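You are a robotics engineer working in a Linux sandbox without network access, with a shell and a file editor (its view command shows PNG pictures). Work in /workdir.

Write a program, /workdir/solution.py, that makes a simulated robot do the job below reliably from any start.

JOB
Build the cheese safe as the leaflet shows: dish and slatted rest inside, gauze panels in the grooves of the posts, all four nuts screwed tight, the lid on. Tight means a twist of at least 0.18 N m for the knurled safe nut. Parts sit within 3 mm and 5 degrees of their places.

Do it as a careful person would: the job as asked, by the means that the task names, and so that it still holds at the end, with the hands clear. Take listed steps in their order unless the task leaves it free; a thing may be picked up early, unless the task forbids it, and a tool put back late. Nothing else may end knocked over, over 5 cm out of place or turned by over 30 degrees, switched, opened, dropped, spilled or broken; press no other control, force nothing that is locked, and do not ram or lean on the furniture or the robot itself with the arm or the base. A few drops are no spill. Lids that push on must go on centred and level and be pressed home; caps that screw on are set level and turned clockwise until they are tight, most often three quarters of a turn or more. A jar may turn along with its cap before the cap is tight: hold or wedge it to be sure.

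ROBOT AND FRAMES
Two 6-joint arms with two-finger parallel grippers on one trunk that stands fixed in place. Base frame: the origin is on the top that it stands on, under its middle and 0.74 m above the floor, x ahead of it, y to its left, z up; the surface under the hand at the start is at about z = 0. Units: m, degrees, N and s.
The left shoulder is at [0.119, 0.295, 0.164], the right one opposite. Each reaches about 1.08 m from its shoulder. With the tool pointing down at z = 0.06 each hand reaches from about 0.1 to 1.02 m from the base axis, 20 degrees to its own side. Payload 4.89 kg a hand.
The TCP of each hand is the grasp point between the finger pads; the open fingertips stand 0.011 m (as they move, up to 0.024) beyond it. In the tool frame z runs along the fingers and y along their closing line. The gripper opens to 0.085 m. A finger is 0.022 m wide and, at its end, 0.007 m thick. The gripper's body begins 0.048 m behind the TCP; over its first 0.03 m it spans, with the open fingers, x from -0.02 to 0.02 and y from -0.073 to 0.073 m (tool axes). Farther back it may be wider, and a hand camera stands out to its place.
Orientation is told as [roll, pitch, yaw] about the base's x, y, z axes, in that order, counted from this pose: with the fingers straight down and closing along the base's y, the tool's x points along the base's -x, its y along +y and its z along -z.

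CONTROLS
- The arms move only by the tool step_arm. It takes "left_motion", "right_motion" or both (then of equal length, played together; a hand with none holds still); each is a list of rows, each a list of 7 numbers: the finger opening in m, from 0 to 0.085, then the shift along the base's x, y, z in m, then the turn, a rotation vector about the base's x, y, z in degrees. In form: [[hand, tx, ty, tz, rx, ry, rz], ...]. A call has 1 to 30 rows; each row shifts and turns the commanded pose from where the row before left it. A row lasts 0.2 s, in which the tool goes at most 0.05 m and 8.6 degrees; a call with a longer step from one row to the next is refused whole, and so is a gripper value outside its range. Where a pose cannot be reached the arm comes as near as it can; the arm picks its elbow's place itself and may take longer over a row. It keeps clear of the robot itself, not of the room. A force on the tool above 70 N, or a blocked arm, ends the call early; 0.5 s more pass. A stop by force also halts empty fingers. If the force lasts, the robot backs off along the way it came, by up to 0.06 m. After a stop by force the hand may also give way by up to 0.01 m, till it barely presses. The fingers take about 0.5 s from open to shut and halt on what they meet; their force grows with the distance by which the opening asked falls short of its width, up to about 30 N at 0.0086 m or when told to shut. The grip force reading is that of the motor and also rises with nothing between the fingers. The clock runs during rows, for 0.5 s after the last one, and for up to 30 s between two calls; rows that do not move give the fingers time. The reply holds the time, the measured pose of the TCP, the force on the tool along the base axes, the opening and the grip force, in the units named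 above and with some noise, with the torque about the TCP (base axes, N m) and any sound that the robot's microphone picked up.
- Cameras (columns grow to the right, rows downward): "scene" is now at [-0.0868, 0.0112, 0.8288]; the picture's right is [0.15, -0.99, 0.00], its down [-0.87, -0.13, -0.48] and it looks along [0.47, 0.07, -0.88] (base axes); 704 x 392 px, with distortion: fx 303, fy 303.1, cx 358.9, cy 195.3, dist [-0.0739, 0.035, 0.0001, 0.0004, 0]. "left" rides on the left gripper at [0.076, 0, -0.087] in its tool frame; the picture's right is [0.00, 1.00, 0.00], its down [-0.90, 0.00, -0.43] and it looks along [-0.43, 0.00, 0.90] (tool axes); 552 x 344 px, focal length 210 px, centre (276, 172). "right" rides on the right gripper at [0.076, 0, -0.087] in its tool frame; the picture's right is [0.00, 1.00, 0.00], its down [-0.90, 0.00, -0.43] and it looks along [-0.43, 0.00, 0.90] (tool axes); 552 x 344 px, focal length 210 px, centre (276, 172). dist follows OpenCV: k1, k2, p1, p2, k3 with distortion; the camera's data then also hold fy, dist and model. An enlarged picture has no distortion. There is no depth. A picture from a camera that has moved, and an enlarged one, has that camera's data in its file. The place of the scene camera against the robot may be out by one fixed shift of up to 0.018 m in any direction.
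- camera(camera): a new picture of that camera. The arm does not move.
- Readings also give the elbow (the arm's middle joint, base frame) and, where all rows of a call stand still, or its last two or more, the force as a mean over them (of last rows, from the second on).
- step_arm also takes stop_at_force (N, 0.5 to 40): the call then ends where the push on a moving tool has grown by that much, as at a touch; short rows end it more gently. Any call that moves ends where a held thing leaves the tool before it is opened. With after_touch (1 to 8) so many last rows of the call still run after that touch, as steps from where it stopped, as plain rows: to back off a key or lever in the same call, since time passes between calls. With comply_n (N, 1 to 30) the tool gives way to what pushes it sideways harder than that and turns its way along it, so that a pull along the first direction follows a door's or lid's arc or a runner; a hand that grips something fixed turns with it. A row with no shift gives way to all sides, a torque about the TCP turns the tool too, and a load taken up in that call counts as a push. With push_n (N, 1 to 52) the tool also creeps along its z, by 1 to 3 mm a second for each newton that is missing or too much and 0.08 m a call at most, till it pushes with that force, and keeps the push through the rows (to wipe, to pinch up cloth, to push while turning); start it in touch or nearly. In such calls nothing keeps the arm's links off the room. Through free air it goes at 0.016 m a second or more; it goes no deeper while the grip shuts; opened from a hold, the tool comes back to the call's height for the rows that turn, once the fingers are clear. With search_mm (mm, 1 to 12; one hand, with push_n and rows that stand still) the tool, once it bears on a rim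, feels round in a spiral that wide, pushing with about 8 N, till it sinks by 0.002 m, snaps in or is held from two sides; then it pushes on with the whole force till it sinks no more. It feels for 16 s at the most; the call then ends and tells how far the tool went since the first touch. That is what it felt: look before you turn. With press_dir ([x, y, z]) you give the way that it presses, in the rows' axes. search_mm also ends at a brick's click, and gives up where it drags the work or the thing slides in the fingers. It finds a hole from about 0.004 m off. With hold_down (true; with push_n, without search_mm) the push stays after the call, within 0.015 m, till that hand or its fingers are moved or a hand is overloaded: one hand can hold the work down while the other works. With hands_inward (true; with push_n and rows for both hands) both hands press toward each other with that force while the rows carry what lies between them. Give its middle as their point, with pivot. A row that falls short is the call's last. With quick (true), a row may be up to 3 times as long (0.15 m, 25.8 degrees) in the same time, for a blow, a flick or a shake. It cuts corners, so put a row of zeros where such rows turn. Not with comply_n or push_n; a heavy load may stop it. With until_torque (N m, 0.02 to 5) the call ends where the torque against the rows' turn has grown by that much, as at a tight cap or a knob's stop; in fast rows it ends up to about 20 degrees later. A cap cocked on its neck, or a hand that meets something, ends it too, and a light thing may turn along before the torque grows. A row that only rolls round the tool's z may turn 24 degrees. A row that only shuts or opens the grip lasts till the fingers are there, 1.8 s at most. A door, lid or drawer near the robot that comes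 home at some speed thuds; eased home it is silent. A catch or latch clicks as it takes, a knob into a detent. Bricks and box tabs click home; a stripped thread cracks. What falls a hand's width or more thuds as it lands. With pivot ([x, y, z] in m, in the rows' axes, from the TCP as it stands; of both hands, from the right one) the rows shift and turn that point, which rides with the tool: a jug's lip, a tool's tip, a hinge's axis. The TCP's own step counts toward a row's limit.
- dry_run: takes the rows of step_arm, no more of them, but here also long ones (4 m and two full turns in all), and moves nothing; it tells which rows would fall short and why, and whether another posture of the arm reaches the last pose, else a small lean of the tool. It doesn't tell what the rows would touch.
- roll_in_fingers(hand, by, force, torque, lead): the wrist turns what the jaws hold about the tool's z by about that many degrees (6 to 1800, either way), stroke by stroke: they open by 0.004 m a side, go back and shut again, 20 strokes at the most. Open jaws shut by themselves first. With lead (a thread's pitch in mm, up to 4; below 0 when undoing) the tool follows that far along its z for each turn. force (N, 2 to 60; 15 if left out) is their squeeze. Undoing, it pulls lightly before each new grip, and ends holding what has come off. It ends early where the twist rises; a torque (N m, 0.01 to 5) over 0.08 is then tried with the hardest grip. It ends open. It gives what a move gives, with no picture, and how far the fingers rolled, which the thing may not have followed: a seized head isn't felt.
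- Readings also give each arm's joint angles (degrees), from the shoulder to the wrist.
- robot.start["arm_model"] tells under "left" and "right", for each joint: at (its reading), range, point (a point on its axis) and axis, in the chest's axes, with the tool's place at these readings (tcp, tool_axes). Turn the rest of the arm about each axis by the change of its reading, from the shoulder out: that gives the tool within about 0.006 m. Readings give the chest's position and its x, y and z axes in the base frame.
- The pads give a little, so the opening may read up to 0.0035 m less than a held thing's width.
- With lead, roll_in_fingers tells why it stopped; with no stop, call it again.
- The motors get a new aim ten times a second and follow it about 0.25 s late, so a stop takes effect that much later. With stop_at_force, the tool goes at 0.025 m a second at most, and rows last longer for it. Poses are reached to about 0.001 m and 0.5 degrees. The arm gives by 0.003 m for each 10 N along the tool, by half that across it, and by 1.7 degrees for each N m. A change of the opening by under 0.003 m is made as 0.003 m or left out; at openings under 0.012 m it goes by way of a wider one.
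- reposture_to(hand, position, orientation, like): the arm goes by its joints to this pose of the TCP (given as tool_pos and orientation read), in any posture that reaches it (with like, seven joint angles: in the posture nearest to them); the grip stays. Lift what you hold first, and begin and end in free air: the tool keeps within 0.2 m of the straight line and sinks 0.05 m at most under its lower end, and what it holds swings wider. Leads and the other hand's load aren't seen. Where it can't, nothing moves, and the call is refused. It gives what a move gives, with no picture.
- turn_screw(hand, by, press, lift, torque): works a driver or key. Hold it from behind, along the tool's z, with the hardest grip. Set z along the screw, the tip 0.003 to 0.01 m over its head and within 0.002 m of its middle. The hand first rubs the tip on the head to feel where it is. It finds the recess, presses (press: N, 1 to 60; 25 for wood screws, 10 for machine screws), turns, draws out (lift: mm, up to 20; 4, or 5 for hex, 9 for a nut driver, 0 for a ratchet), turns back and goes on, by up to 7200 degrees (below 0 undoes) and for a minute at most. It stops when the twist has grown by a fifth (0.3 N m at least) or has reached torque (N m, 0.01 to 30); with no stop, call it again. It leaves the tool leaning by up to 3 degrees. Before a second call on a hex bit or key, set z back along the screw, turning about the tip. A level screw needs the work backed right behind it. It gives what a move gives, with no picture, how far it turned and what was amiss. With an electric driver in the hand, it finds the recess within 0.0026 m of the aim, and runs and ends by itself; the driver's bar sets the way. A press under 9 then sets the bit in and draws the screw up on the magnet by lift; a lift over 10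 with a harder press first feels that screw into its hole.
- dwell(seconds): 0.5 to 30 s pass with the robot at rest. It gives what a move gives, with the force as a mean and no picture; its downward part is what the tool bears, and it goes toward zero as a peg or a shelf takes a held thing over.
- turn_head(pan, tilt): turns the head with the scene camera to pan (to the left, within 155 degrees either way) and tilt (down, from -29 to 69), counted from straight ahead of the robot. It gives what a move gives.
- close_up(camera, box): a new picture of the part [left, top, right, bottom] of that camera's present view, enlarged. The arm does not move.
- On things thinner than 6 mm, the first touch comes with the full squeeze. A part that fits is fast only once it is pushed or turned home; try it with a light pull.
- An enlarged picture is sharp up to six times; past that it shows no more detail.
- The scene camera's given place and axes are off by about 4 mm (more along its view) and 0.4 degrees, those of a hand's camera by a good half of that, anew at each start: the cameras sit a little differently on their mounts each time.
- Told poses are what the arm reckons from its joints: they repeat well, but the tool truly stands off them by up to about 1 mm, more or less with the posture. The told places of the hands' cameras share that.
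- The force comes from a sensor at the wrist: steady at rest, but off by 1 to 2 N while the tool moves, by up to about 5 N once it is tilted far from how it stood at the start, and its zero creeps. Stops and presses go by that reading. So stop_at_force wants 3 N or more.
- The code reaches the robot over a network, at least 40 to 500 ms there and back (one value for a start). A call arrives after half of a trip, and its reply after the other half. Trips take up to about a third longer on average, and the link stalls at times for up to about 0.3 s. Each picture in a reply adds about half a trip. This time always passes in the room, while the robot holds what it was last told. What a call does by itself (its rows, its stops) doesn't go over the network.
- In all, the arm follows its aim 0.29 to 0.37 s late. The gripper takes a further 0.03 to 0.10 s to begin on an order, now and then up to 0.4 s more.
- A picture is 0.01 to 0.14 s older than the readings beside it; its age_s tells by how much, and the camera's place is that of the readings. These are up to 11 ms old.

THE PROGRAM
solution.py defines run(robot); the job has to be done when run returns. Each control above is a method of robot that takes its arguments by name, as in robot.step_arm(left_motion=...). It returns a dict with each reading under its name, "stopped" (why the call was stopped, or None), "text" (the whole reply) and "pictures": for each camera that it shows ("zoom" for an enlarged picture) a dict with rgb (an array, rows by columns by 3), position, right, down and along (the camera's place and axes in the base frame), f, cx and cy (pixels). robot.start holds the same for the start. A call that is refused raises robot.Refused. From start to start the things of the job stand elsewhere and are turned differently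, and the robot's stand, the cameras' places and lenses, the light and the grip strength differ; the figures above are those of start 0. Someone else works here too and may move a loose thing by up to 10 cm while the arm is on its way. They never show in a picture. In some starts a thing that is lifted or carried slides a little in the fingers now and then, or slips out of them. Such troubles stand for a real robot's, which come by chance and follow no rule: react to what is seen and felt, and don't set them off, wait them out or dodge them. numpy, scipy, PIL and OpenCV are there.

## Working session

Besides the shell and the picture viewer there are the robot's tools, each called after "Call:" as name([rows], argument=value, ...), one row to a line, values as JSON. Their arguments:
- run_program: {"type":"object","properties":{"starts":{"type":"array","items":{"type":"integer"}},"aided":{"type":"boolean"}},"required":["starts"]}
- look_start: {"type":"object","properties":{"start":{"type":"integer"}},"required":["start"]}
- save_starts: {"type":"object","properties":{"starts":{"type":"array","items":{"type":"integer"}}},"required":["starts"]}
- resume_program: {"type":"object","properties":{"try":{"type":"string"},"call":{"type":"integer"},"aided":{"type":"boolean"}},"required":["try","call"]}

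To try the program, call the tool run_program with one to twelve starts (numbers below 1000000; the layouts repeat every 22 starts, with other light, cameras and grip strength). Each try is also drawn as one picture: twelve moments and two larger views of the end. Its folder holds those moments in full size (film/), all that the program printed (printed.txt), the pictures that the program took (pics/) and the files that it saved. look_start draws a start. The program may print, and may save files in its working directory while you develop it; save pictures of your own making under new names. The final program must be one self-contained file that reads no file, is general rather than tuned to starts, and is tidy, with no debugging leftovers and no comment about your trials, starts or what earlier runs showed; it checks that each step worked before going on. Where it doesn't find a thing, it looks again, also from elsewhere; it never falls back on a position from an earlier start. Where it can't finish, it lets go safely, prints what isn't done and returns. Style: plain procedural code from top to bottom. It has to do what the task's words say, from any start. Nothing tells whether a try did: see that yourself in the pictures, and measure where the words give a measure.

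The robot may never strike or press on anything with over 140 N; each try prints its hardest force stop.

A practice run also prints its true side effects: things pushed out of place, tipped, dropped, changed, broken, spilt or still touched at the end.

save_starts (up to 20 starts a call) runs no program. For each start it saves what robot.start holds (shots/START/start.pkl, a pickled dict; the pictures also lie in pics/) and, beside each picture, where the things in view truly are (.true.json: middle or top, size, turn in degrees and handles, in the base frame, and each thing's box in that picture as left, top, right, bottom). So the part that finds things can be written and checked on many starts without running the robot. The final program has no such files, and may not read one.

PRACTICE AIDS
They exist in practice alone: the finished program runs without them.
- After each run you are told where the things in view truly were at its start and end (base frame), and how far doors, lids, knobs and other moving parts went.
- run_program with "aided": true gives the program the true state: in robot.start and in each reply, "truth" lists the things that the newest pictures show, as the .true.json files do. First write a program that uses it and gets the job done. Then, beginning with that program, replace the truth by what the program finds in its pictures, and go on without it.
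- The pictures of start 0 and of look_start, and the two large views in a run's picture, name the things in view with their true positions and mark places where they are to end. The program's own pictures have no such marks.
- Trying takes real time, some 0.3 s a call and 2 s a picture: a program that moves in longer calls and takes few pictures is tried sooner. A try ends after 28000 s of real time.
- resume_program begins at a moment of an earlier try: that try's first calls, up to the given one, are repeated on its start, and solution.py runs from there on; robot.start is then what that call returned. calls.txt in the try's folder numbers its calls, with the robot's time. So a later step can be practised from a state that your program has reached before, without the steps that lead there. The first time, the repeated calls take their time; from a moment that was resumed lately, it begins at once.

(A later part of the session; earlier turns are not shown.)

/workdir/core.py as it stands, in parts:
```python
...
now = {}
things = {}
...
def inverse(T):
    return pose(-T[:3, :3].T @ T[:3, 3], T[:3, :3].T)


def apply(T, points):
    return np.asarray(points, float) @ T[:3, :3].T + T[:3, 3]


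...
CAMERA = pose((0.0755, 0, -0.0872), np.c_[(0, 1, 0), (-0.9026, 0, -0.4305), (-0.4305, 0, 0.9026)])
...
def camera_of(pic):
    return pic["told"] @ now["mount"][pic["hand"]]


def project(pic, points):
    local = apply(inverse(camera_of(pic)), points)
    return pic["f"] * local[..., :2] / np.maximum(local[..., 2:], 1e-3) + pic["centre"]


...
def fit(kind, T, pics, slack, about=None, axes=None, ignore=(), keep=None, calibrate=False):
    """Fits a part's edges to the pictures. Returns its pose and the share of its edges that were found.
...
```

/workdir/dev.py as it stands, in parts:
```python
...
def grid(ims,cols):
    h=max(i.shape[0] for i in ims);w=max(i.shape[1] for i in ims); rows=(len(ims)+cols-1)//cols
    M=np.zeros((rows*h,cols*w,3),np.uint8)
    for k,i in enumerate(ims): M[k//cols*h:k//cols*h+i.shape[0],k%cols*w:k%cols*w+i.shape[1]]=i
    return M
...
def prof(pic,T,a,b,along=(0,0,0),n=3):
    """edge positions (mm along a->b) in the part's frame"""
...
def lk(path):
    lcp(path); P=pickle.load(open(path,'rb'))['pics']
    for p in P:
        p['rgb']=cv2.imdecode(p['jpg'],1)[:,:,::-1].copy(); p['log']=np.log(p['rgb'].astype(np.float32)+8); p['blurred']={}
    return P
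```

View /workdir/v/a.png

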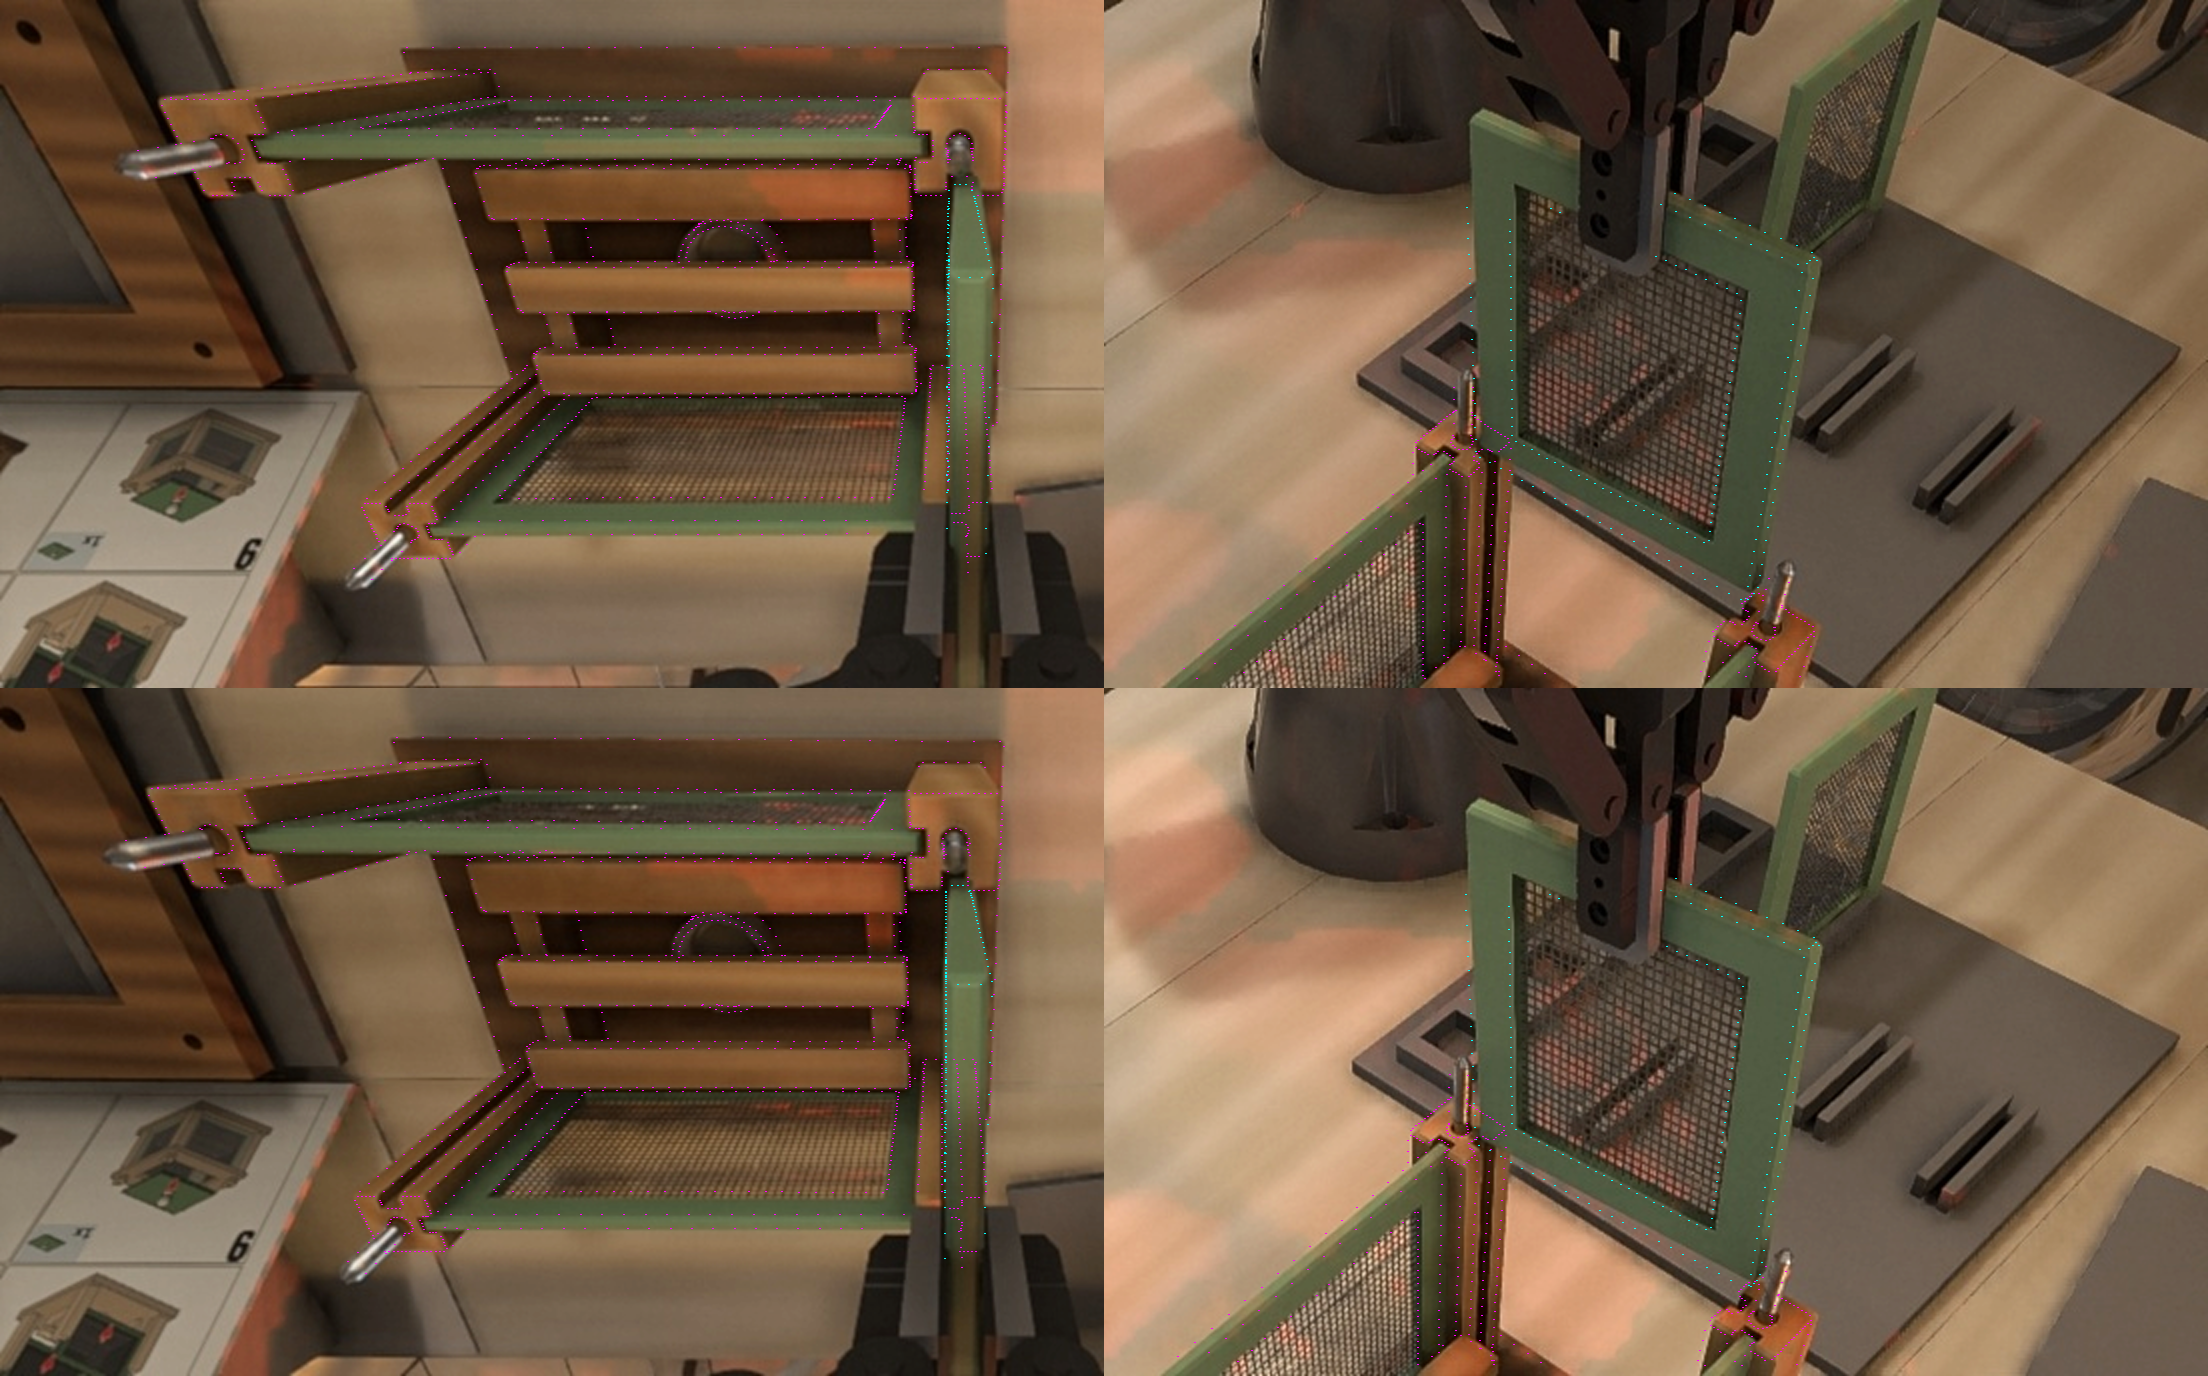

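```bash
cd /workdir && cat > t16.py <<'EOF'
from dev import *
import core as c
ims=[]
for f in sorted(glob.glob('runs/030_start240/k_*stuck.pkl'))[2:8]:
    P=lk(f)
    n=c.now['held']['left']['name']
    T=c.things[n]['pose']
    end=np.sign(c.apply(c.inverse(c.now['held']['left']['pose']), c.CAMERA[:3, 3])[0])
    for p in P:
        u=c.project(p,c.apply(T,(end*0.0545,0,0))).round().astype(int)
        im=p['rgb'][max(u[1]-40,0):u[1]+40,max(u[0]-40,0):u[0]+40,::-1]
        ims.append(cv2.resize(im,None,fx=5,fy=5,interpolation=cv2.INTER_CUBIC))
cv2.imwrite('v/a.png',grid(ims,4))
R={}
for f in sorted(glob.glob('runs/030_start2*/k_*short*.pkl')+glob.glob('runs/030_start2*/k_*long*.pkl'))[::3]:
    if '241' in f: continue
    P=lk(f)
    if len(P)<2 or not c.now['held']['left']: continue
    n=c.now['held']['left']['name']; kind=c.things[n]['kind']; p=P[1]
    T,sh=c.fit(kind,c.things[n]['pose'],[p],(0.001,0.0003,0.001,0.3,0.3,0.3),axes=c.things[n]['pose'][:3,:3],ignore=[n])
    eye=c.apply(c.inverse(T),c.camera_of(p)[:3,3]); y=3*np.sign(eye[1]); h=87.5 if kind=='long' else 54.5; sx=np.sign(eye[0])
    g=lambda a,b,al: prof(p,T,a,b,al,1)[0][0]
    print(f[9:],'%.2f'%sh,np.round(eye,2),'bot',g((0,y,-5),(0,y,6),(20,0,0)),'wbot',g((0,y,9),(0,y,17),(20,0,0)),'wtop',g((sx*27,y,90),(sx*27,y,100),(8,0,0)),'top',g((sx*30,-y,105),(sx*30,-y,115),(10,0,0)),
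      'far',g((-sx*(h+5),y,50),(-sx*(h-5),y,50),(0,0,20)),'near',g((sx*(h+5),-y,50),(sx*(h-4),-y,50),(0,0,20)),'wnear',g((sx*(h-11),y,50),(sx*(h-20),y,50),(0,0,20)))
EOF
python3 t16.py
```

```text
start222/k_001_long1.pkl 0.55 [0.21 0.25 0.32] bot 1.5 wbot 12.5 wtop 94.7 top 106.0 far -87.6 near 87.1 wnear 70.2
start222/k_005_long1.pkl 0.53 [0.21 0.26 0.34] bot 1.4 wbot 12.5 wtop 93.3 top 108.3 far -87.5 near 87.0 wnear 70.2
start222/k_008_short2.pkl 0.55 [ 0.19 -0.31  0.32] bot 0.1 wbot 11.9 wtop 95.1 top 109.1 far -53.7 near 54.6 wnear 38.3
start222/k_011_short3.pkl 0.71 [ 0.19 -0.11  0.34] bot -2.2 wbot 13.4 wtop 96.0 top 108.2 far -53.3 near 54.3 wnear 38.4
start233/k_003_long0.pkl 0.50 [0.21 0.13 0.33] bot 1.0 wbot 10.6 wtop 94.9 top 106.6 far -89.1 near 86.6 wnear 70.8
start233/k_006_short2.pkl 0.49 [ 0.19 -0.31  0.35] bot 0.0 wbot 15.2 wtop 95.3 top 107.3 far -55.3 near 51.7 wnear 37.2
start234/k_001_long0.pkl 0.53 [0.21 0.25 0.33] bot 0.5 wbot 15.0 wtop 92.5 top 106.9 far -86.4 near 87.3 wnear 70.8
start234/k_004_long1.pkl 0.57 [0.21 0.13 0.34] bot -1.7 wbot 10.2 wtop 95.0 top 106.3 far -87.7 near 86.7 wnear 71.8
start234/k_007_short3.pkl 0.67 [ 0.19 -0.11  0.33] bot 1.7 wbot 12.6 wtop 98.3 top 108.1 far -54.0 near 54.5 wnear 36.7
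start235/k_002_long1.pkl 0.55 [-0.21 -0.26  0.34] bot 0.3 wbot 15.4 wtop 97.2 top 108.9 far 87.2 near -87.2 wnear -70.3
start235/k_006_long0.pkl 0.52 [-0.21 -0.13  0.33] bot -4.1 wbot 11.0 wtop 96.3 top 108.2 far 87.2 near -87.5 wnear -69.3
start235/k_009_short2.pkl 0.46 [-0.19  0.3   0.34] bot 0.9 wbot 15.9 wtop 95.3 top 110.8 far 54.4 near -51.6 wnear -38.7
start236/k_001_long1.pkl 0.59 [0.22 0.24 0.33] bot 0.2 wbot 11.8 wtop 96.9 top 108.5 far -87.1 near 87.2 wnear 70.4
start236/k_004_long0.pkl 0.56 [0.22 0.13 0.34] bot 0.6 wbot 12.6 wtop 96.5 top 107.8 far -88.2 near 88.4 wnear 70.2
start236/k_008_short2.pkl 0.57 [-0.19  0.31  0.33] bot -0.4 wbot 11.9 wtop 94.8 top 106.9 far 54.1 near -54.3 wnear -38.4
start236/k_011_short3.pkl 0.67 [ 0.18 -0.12  0.34] bot 0.1 wbot 13.8 wtop 95.8 top 108.3 far -53.9 near 54.4 wnear 38.1
start239/k_003_long0.pkl 0.62 [0.22 0.13 0.33] bot 0.8 wbot 12.1 wtop 95.7 top 108.6 far -88.9 near 88.2 wnear 71.3
start239/k_006_short2.pkl 0.49 [-0.18  0.31  0.34] bot 1.0 wbot 12.8 wtop 94.5 top 108.8 far 54.2 near -51.5 wnear -36.9
start240/k_001_long0.pkl 0.54 [0.21 0.25 0.33] bot -0.1 wbot 14.8 wtop 96.7 top 108.6 far -86.6 near 87.3 wnear 70.6
start240/k_005_long0.pkl 0.51 [0.21 0.26 0.34] bot -0.3 wbot 15.1 wtop 93.3 top 108.6 far -88.8 near 87.3 wnear 70.3
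start240/k_009_long1.pkl 0.60 [0.21 0.13 0.33] bot -4.2 wbot 13.0 wtop 94.0 top 109.0 far -86.8 near 87.7 wnear 70.6
start240/k_012_short2.pkl 0.46 [ 0.19 -0.3   0.34] bot 1.2 wbot 12.9 wtop 95.1 top 107.0 far -54.0 near 54.5 wnear 38.6
start240/k_017_short2.pkl 0.47 [ 0.19 -0.31  0.33] bot 1.4 wbot 13.0 wtop 95.1 top 107.0 far -53.7 near 54.3 wnear 38.5
start240/k_021_short2.pkl 0.48 [ 0.19 -0.31  0.34] bot 1.3 wbot 12.9 wtop 95.1 top 107.0 far -53.7 near 54.4 wnear 37.2
start240/k_026_short2.pkl 0.48 [ 0.19 -0.31  0.33] bot 1.2 wbot 13.1 wtop 95.0 top 107.0 far -54.0 near 54.1 wnear 38.5
start240/k_033_short3.pkl 0.69 [ 0.19 -0.12  0.33] bot -0.5 wbot 13.1 wtop 95.7 top 108.1 far -54.1 near 54.5 wnear 38.6
```

View /workdir/v/a.png

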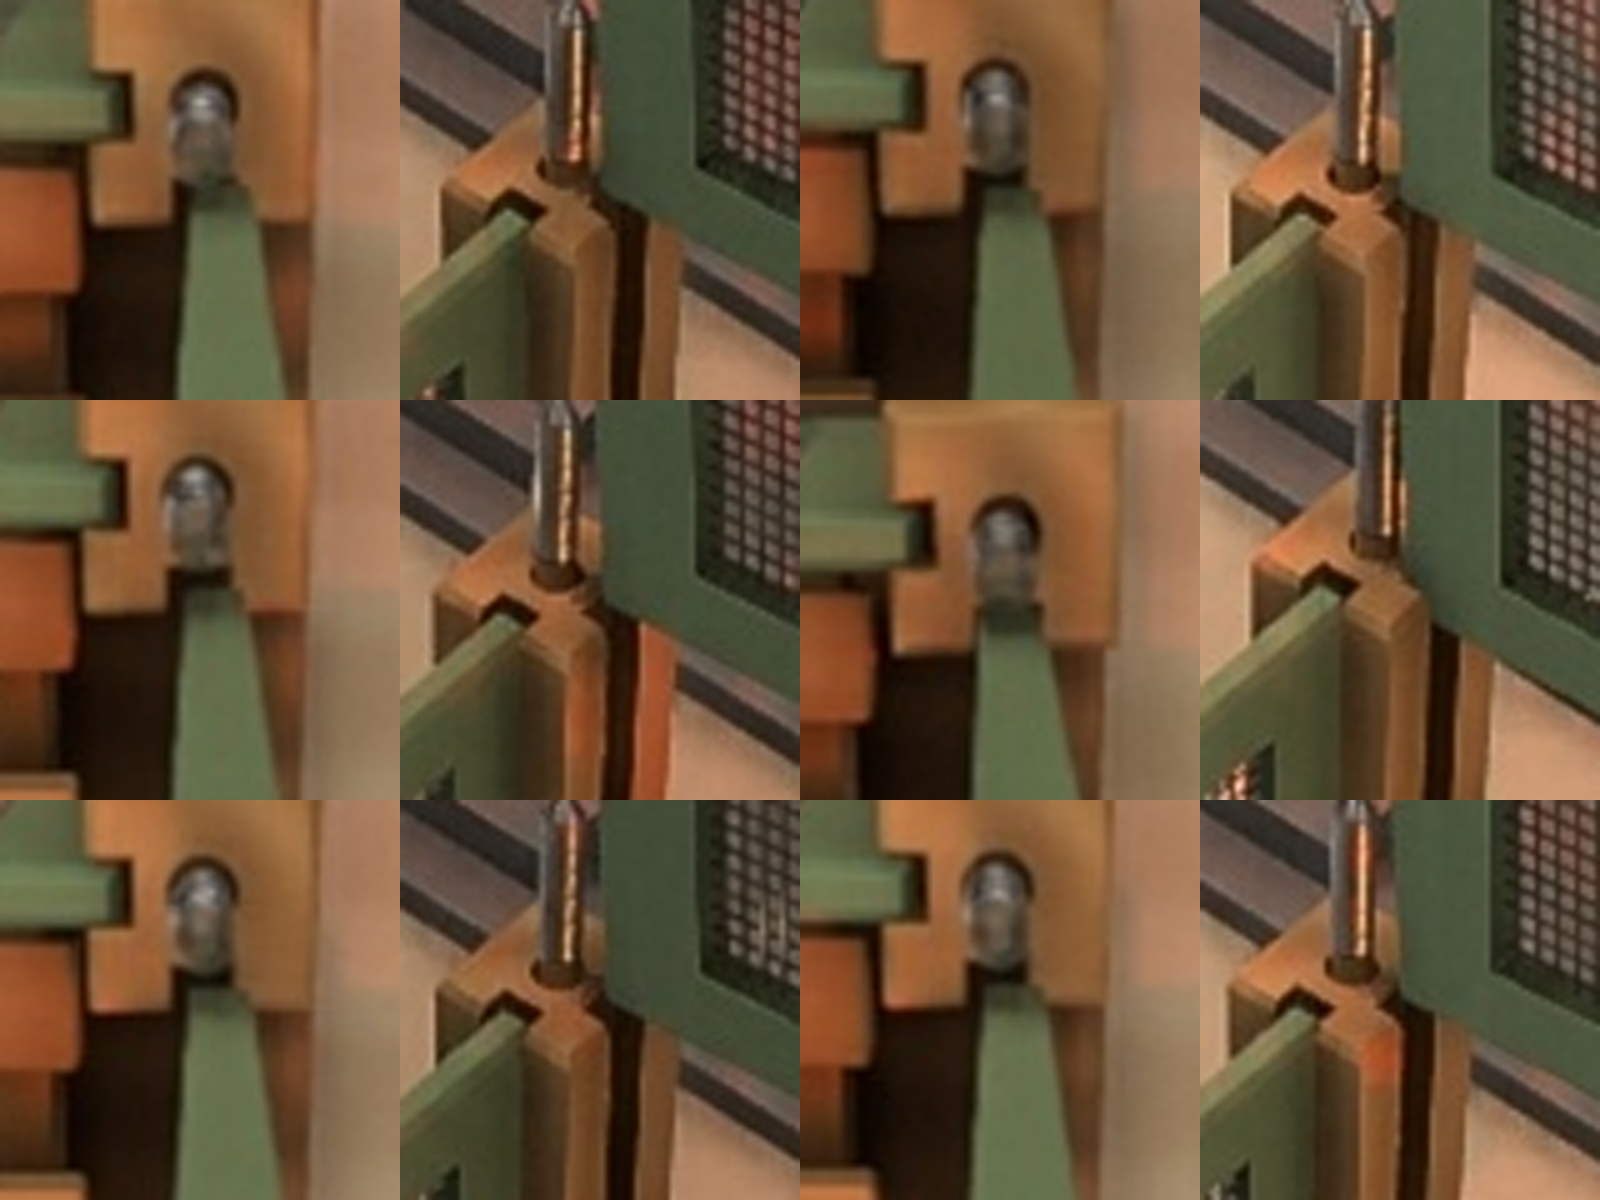

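```bash
cd /workdir; ls; wc -l src/*.py
```

```text
__pycache__
build.sh
core.py
core0.py
dev.py
ed.py
exp
lg.sh
lib0.py
mont.py
nuts_tab.py
pics
reach_nuts.py
runs
shots
solution.py
src
src_018
src_022
src_026
src_030
start0
t1.py
t10.py
t11.py
t12.py
t13.py
t14.py
t15.py
t16.py
t17.py
t18.py
t2.py
t3.py
t4.py
t5.py
t6.py
t7.py
t8.py
t9.py
t_col.py
tab.py
v
why.py
   96 src/a_head.py
  175 src/b_shapes.py
  350 src/c_arm.py
  443 src/d_see.py
  263 src/e_find.py
  359 src/f_hand.py
  214 src/g_steps.py
   31 src/z_run.py
 1931 total
```

```bash
cd /workdir; cat src/a_head.py src/b_shapes.py
```

```text
"""Builds the cheese safe: dish, rest, posts, panels, top frame, nuts and lid, in the leaflet's order.

Every part is found and measured with the hand cameras by fitting its known edges to the pictures.
Poses are 4 x 4 matrices in the base frame; lengths are in metres and angles in degrees.
"""
import heapq
import itertools

import cv2
import numpy as np
from scipy.spatial.transform import Rotation

HANDS = ("left", "right")
OTHER = {"left": "right", "right": "left"}
SIDE = {"left": 1.0, "right": -1.0}
X, Y, Z = np.eye(3)
DOWN = np.diag([-1.0, 1.0, -1.0])
OPEN = 0.085

# The state of the job: the robot, its last readings, and the things as they were last seen.
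now = {}
things = {}


class Trouble(Exception):
    """A step could not be done."""


# ---------------------------------------------------------------- poses

def unit(v):
    v = np.asarray(v, float)
    return v / np.maximum(np.linalg.norm(v, axis=-1, keepdims=True), 1e-12)


def turn(vector):
    return Rotation.from_rotvec(np.asarray(vector, float), degrees=True).as_matrix()


def turn_vector(R):
    return Rotation.from_matrix(R).as_rotvec(degrees=True)


def pose(position=(0, 0, 0), R=None, yaw=0.0):
    T = np.eye(4)
    T[:3, :3] = turn(yaw * Z) if R is None else R
    T[:3, 3] = position
    return T


def inverse(T):
    return pose(-T[:3, :3].T @ T[:3, 3], T[:3, :3].T)


def apply(T, points):
    return np.asarray(points, float) @ T[:3, :3].T + T[:3, 3]


def shifted(T, by):
    return pose(T[:3, 3] + by, T[:3, :3])


def raised(T, by):
    return shifted(T, by * Z)


def wrap(angle, period=360.0):
    return (angle + period / 2) % period - period / 2


def yaw_of(T):
    return np.degrees(np.arctan2(T[1, 0], T[0, 0]))


def tilt_of(T):
    return np.degrees(np.arccos(np.clip(T[2, 2], -1, 1)))


def swing(a, b):
    """The shortest turn that takes the direction a to b."""
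    axis = np.cross(a, b)
    if np.linalg.norm(axis) < 1e-9:
        axis = np.cross(a, Y if abs(a[1]) < 0.9 else X)
    return turn(unit(axis) * np.degrees(np.arctan2(np.linalg.norm(np.cross(a, b)), np.dot(a, b))))


def pointing(yaw, lean=0.0):
    """Tool axes for fingers down; a positive lean moves the wrist away from the camera's side."""
    return turn(yaw * Z) @ turn(lean * Y) @ DOWN


def apart(A, B):
    """The distance and the angle between two poses."""
    return np.linalg.norm(A[:3, 3] - B[:3, 3]), np.linalg.norm(turn_vector(A[:3, :3] @ B[:3, :3].T))


# ---------------------------------------------------------------- the parts of the kit
# A part's origin is the middle of its underside. Its solids are boxes and upright cylinders; its
# edges are what the cameras fit: straight lines, level rings, and the outlines of round barrels.

BASE_TOP, SEAT, ROD_TOP = 0.020, 0.015, 0.159
CORNERS = [(0.095, 0.062), (-0.095, 0.062), (-0.095, -0.062), (0.095, -0.062)]
POST_H, PANEL_H, FRAME_H, NUT_H, DISH_H, REST_H = 0.116, 0.109, 0.012, 0.017, 0.019, 0.044
LID_PLUG, TRAY_TOP = 0.009, 0.008
PITCH, NUT_REST, STROKE, TWISTS = 0.001, 0.0053, 310.0, (0.28, 0.28, 0.25, 0.22, 0.21)
PANELS, ROUND = ("long", "short"), ("dish", "nut")


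def box(x, y, hx, hy, z0, z1):
    return [x, y, (z0 + z1) / 2, hx, hy, (z1 - z0) / 2, 0]


def cylinder(x, y, radius, z0, z1):
    return [x, y, (z0 + z1) / 2, radius, radius, (z1 - z0) / 2, 1]


def outline(points):
    return [(points[i - 1], points[i]) for i in range(len(points))]


def rectangle(x, y, hx, hy, z):
    return outline([(x + a * hx, y + b * hy, z) for a, b in ((1, 1), (-1, 1), (-1, -1), (1, -1))])


def box_edges(x, y, hx, hy, z0, z1):
    uprights = [((x + a * hx, y + b * hy, z0), (x + a * hx, y + b * hy, z1)) for a in (-1, 1) for b in (-1, 1)]
    return rectangle(x, y, hx, hy, z0) + rectangle(x, y, hx, hy, z1) + uprights


def skin(solids, count=160):
    """Points scattered over the faces of these solids."""
    chance = np.random.default_rng(0)
    solids = np.array(solids, float)
    areas = solids[:, [4, 3, 3]] * solids[:, [5, 5, 4]] * (1, 1, 3)
    which, axis = np.divmod(chance.choice(areas.size, count, p=areas.ravel() / areas.sum()), 3)
    local = chance.uniform(-0.8, 0.8, (count, 3))
    local[np.arange(count), axis] = chance.choice((-1, 1), count)
    is_round = solids[which, 6] > 0
    local[is_round, :2] = unit(local[is_round, :2]) * np.where(axis[is_round] == 2, 0.65, 1.0)[:, None]
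    return solids[which, :3] + local * solids[which, 3:6]


def shape(solids, lines=(), rings=(), barrels=(), spacing=0.003, colour=None, painted=None):
    points, tangents = [np.zeros((0, 3))], [np.zeros((0, 3))]
    for a, b in lines:
        a, b = np.array(a), np.array(b)
        length = np.linalg.norm(b - a)
        count = int(np.clip(length / spacing, 3, 24))
        margin = min(0.0015 / length, 0.3)
        points.append(a + np.linspace(margin, 1 - margin, count)[:, None] * (b - a))
        tangents.append(np.tile(unit(b - a), (count, 1)))
    for x, y, radius, z in rings:
        a = np.linspace(0, 2 * np.pi, int(np.clip(2 * np.pi * radius / spacing, 16, 48)), endpoint=False)
        points.append(np.c_[x + radius * np.cos(a), y + radius * np.sin(a), 0 * a + z])
        tangents.append(np.c_[-np.sin(a), np.cos(a), 0 * a])
    return {"solids": np.array(solids, float), "points": np.vstack(points), "tangents": np.vstack(tangents),
            "barrels": list(barrels), "colour": colour, "faces": skin(painted or solids)}


def merged(parts):
    """One shape of several parts that stand square to each other; the first of them gives its colour."""
    solids, points, tangents, barrels, faces = [], [], [], [], []
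    for kind, T in parts:
        model = SHAPES[kind]
        sizes = model["solids"][:, [4, 3, 5, 6] if abs(T[0, 1]) > 0.7 else [3, 4, 5, 6]]
        solids.append(np.c_[apply(T, model["solids"][:, :3]), sizes])
        points.append(apply(T, model["points"]))
        tangents.append(model["tangents"] @ T[:3, :3].T)
        barrels += [(x + T[0, 3], y + T[1, 3], r, z0 + T[2, 3], z1 + T[2, 3]) for x, y, r, z0, z1 in model["barrels"]]
        if model["colour"] == SHAPES[parts[0][0]]["colour"]:
            faces.append(apply(T, model["faces"]))
    return {"solids": np.vstack(solids), "points": np.vstack(points), "tangents": np.vstack(tangents),
            "barrels": barrels, "colour": SHAPES[parts[0][0]]["colour"], "faces": np.vstack(faces)}


def base_shape():
    lines = rectangle(0, 0, 0.1148, 0.0818, BASE_TOP - 0.0003)
    for x, y in CORNERS:
        lines += rectangle(x, y, 0.0126, 0.0126, BASE_TOP)
    for x in (-0.068, 0.068):
        lines += rectangle(x, 0, 0.0055, 0.0446, BASE_TOP)
    rods = [cylinder(x, y, 0.003, SEAT, ROD_TOP) for x, y in CORNERS]
    plate = [box(0, 0, 0.115, 0.082, 0, BASE_TOP)]
    return shape(plate + rods, lines, [(0, 0, 0.0216, BASE_TOP)], [(x, y, 0.003, 0.10, 0.153) for x, y in CORNERS],
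                 spacing=0.004, colour="wood", painted=plate)


def dish_shape():
    rim = [cylinder(0.0196 * np.cos(a), 0.0196 * np.sin(a), 0.0008, DISH_H - 0.0005, DISH_H) for a in np.arange(24) * np.pi / 12]
    return shape([cylinder(0, 0, 0.021, 0, DISH_H)], rings=[(0, 0, 0.0208, DISH_H), (0, 0, 0.0183, DISH_H), (0, 0, 0.0205, 0.001)],
                 barrels=[(0, 0, 0.021, 0.003, 0.016)], spacing=0.002, colour="white", painted=rim)


def rest_shape():
    solids, lines = [], []
    for y in (0, -0.036, 0.036):
        solids.append(box(0, y, 0.078, 0.009, 0.036, REST_H))
        lines += box_edges(0, y, 0.0778, 0.0089, 0.0362, REST_H - 0.0002)
    for x in (-0.068, 0.068):
        solids.append(box(x, 0, 0.005, 0.044, 0, 0.036))
        lines += box_edges(x, 0, 0.0049, 0.0438, 0.0002, 0.0358)
    return shape(solids, lines, spacing=0.004, colour="wood")


def post_shape():
    """The grooves face along +x and +y."""
    w, g, d = 0.0118, 0.0035, 0.007
    plan = [(-w, -w), (w, -w), (w, -g), (d, -g), (d, g), (w, g), (w, w), (g, w), (g, d), (-g, d), (-g, w), (-w, w)]
    lines = outline([(x, y, POST_H - 0.0003) for x, y in plan])
    lines += [(a, b) for a, b in outline([(x, y, 0.0003) for x, y in plan]) if w in np.abs(np.add(a, b) / 2)]
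    lines += [((x, y, 0.002), (x, y, POST_H - 0.002)) for x, y in plan if w in (abs(x), abs(y))]
    return shape([box(0, 0, 0.012, 0.012, 0, POST_H)], lines, [(0, 0, 0.0036, POST_H)], spacing=0.0015, colour="wood")


def panel_shape(length):
    h, stile, rail = length / 2, 0.016, 0.014
    lines = box_edges(0, 0, h - 0.0002, 0.003, 0.0002, PANEL_H - 0.0002)
    for y in (-0.003, 0.003):
        lines += outline([(h - stile, y, rail), (stile - h, y, rail), (stile - h, y, PANEL_H - rail), (h - stile, y, PANEL_H - rail)])
    bars = [box(s * (h - stile / 2), 0, stile / 2, 0.003, 0, PANEL_H) for s in (-1, 1)]
    bars += [box(0, 0, h, 0.003, z, z + rail) for z in (0, PANEL_H - rail)]
    return shape([box(0, 0, h, 0.003, 0, PANEL_H)], lines, colour="green", painted=bars)


def frame_shape():
    solids = [box(0, y, 0.113, 0.0175, 0, FRAME_H) for y in (-0.0625, 0.0625)]
    solids += [box(x, 0, 0.019, 0.045, 0, FRAME_H) for x in (-0.094, 0.094)]
    lines = box_edges(0, 0, 0.1128, 0.0798, 0.0002, FRAME_H - 0.0002) + box_edges(0, 0, 0.075, 0.045, 0, FRAME_H)
    return shape(solids, lines, [(x, y, 0.0036, FRAME_H) for x, y in CORNERS], spacing=0.004, colour="wood")


def nut_shape():
    rings = [(0.0124, NUT_H), (0.0131, 0.0159), (0.0131, 0.0055), (0.0085, 0), (0.0043, NUT_H), (0.0043, 0)]
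    nut = shape([cylinder(0, 0, 0.0133, 0.005, NUT_H), cylinder(0, 0, 0.0085, 0, 0.005)], rings=[(0, 0, *ring) for ring in rings],
                barrels=[(0, 0, 0.0134, 0.0065, 0.015), (0, 0, 0.0085, 0.0008, 0.0035)], spacing=0.0015, colour="brass")
    nut["knurls"] = [(0.0134 * np.cos(a), 0.0134 * np.sin(a), z) for a in np.arange(16) * np.pi / 8 for z in (0.009, 0.013)]
    return nut


def lid_shape():
    plate, plug = box(0, 0, 0.081, 0.051, LID_PLUG, 0.014), box(0, 0, 0.074, 0.044, 0, LID_PLUG)
    knob = [cylinder(0, 0, 0.013, 0.028, 0.044), cylinder(0, 0, 0.008, 0.014, 0.028)]
    return shape([plate, plug] + knob, box_edges(0, 0, 0.0808, 0.0508, LID_PLUG + 0.0002, 0.0138), [(0, 0, 0.011, 0.014)],
                 [(0, 0, 0.013, 0.030, 0.040)], spacing=0.004, colour="green", painted=[plate])


SHAPES = {
    "base": base_shape(), "dish": dish_shape(), "rest": rest_shape(), "post": post_shape(), "long": panel_shape(0.175),
    "short": panel_shape(0.109), "frame": frame_shape(), "nut": nut_shape(), "lid": lid_shape(),
    "tray": shape([box(0, 0, 0.14, 0.135, 0, TRAY_TOP)]),
    "leaflet": shape([box(0.025 * k, 0, 0.0125, 0.22, 0, 0.036 * (k + 1)) for k in range(8)]),
    "beyond": shape([box(x + 0.25, y - 0.6, 0.25, 0.6, -0.1, 0.155) for x, y in ((0, 0.25), (0.015, 0.32), (0.04, 0.41), (0.075, 0.6))]),
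    "table": shape([box(0.35, 0, 0.6, 1.0, -0.1, 0)]),
    "mast": shape([cylinder(0, 0, 0.075, 0, 0.9)]),
}

# The parts that are the same when they are turned over, and that turn.
OVERTURNS = {"post": pose(POST_H * Z, turn(180 * unit(X + Y))), "long": pose(PANEL_H * Z, turn(180 * X)),
             "short": pose(PANEL_H * Z, turn(180 * X)), "frame": pose(FRAME_H * Z, turn(180 * X))}
NUT_TURNED_OVER = pose((NUT_H + 0.005) * Z, turn(180 * X))

# How the panels and posts stand in their rack.
RACK = [("long", pose((x, 0, TRAY_TOP), yaw=90)) for x in (0.045, 0.11)]
RACK += [("short", pose((-0.025, y, TRAY_TOP), yaw=90)) for y in (-0.069, 0.069)]
RACK += [("post", pose((-0.105, y, TRAY_TOP), yaw=90)) for y in (-0.099, -0.033, 0.033, 0.099)]
SHAPES["rack"] = merged(RACK)


def note(name, kind, T):
    things[name] = {"kind": kind, "pose": T}
```

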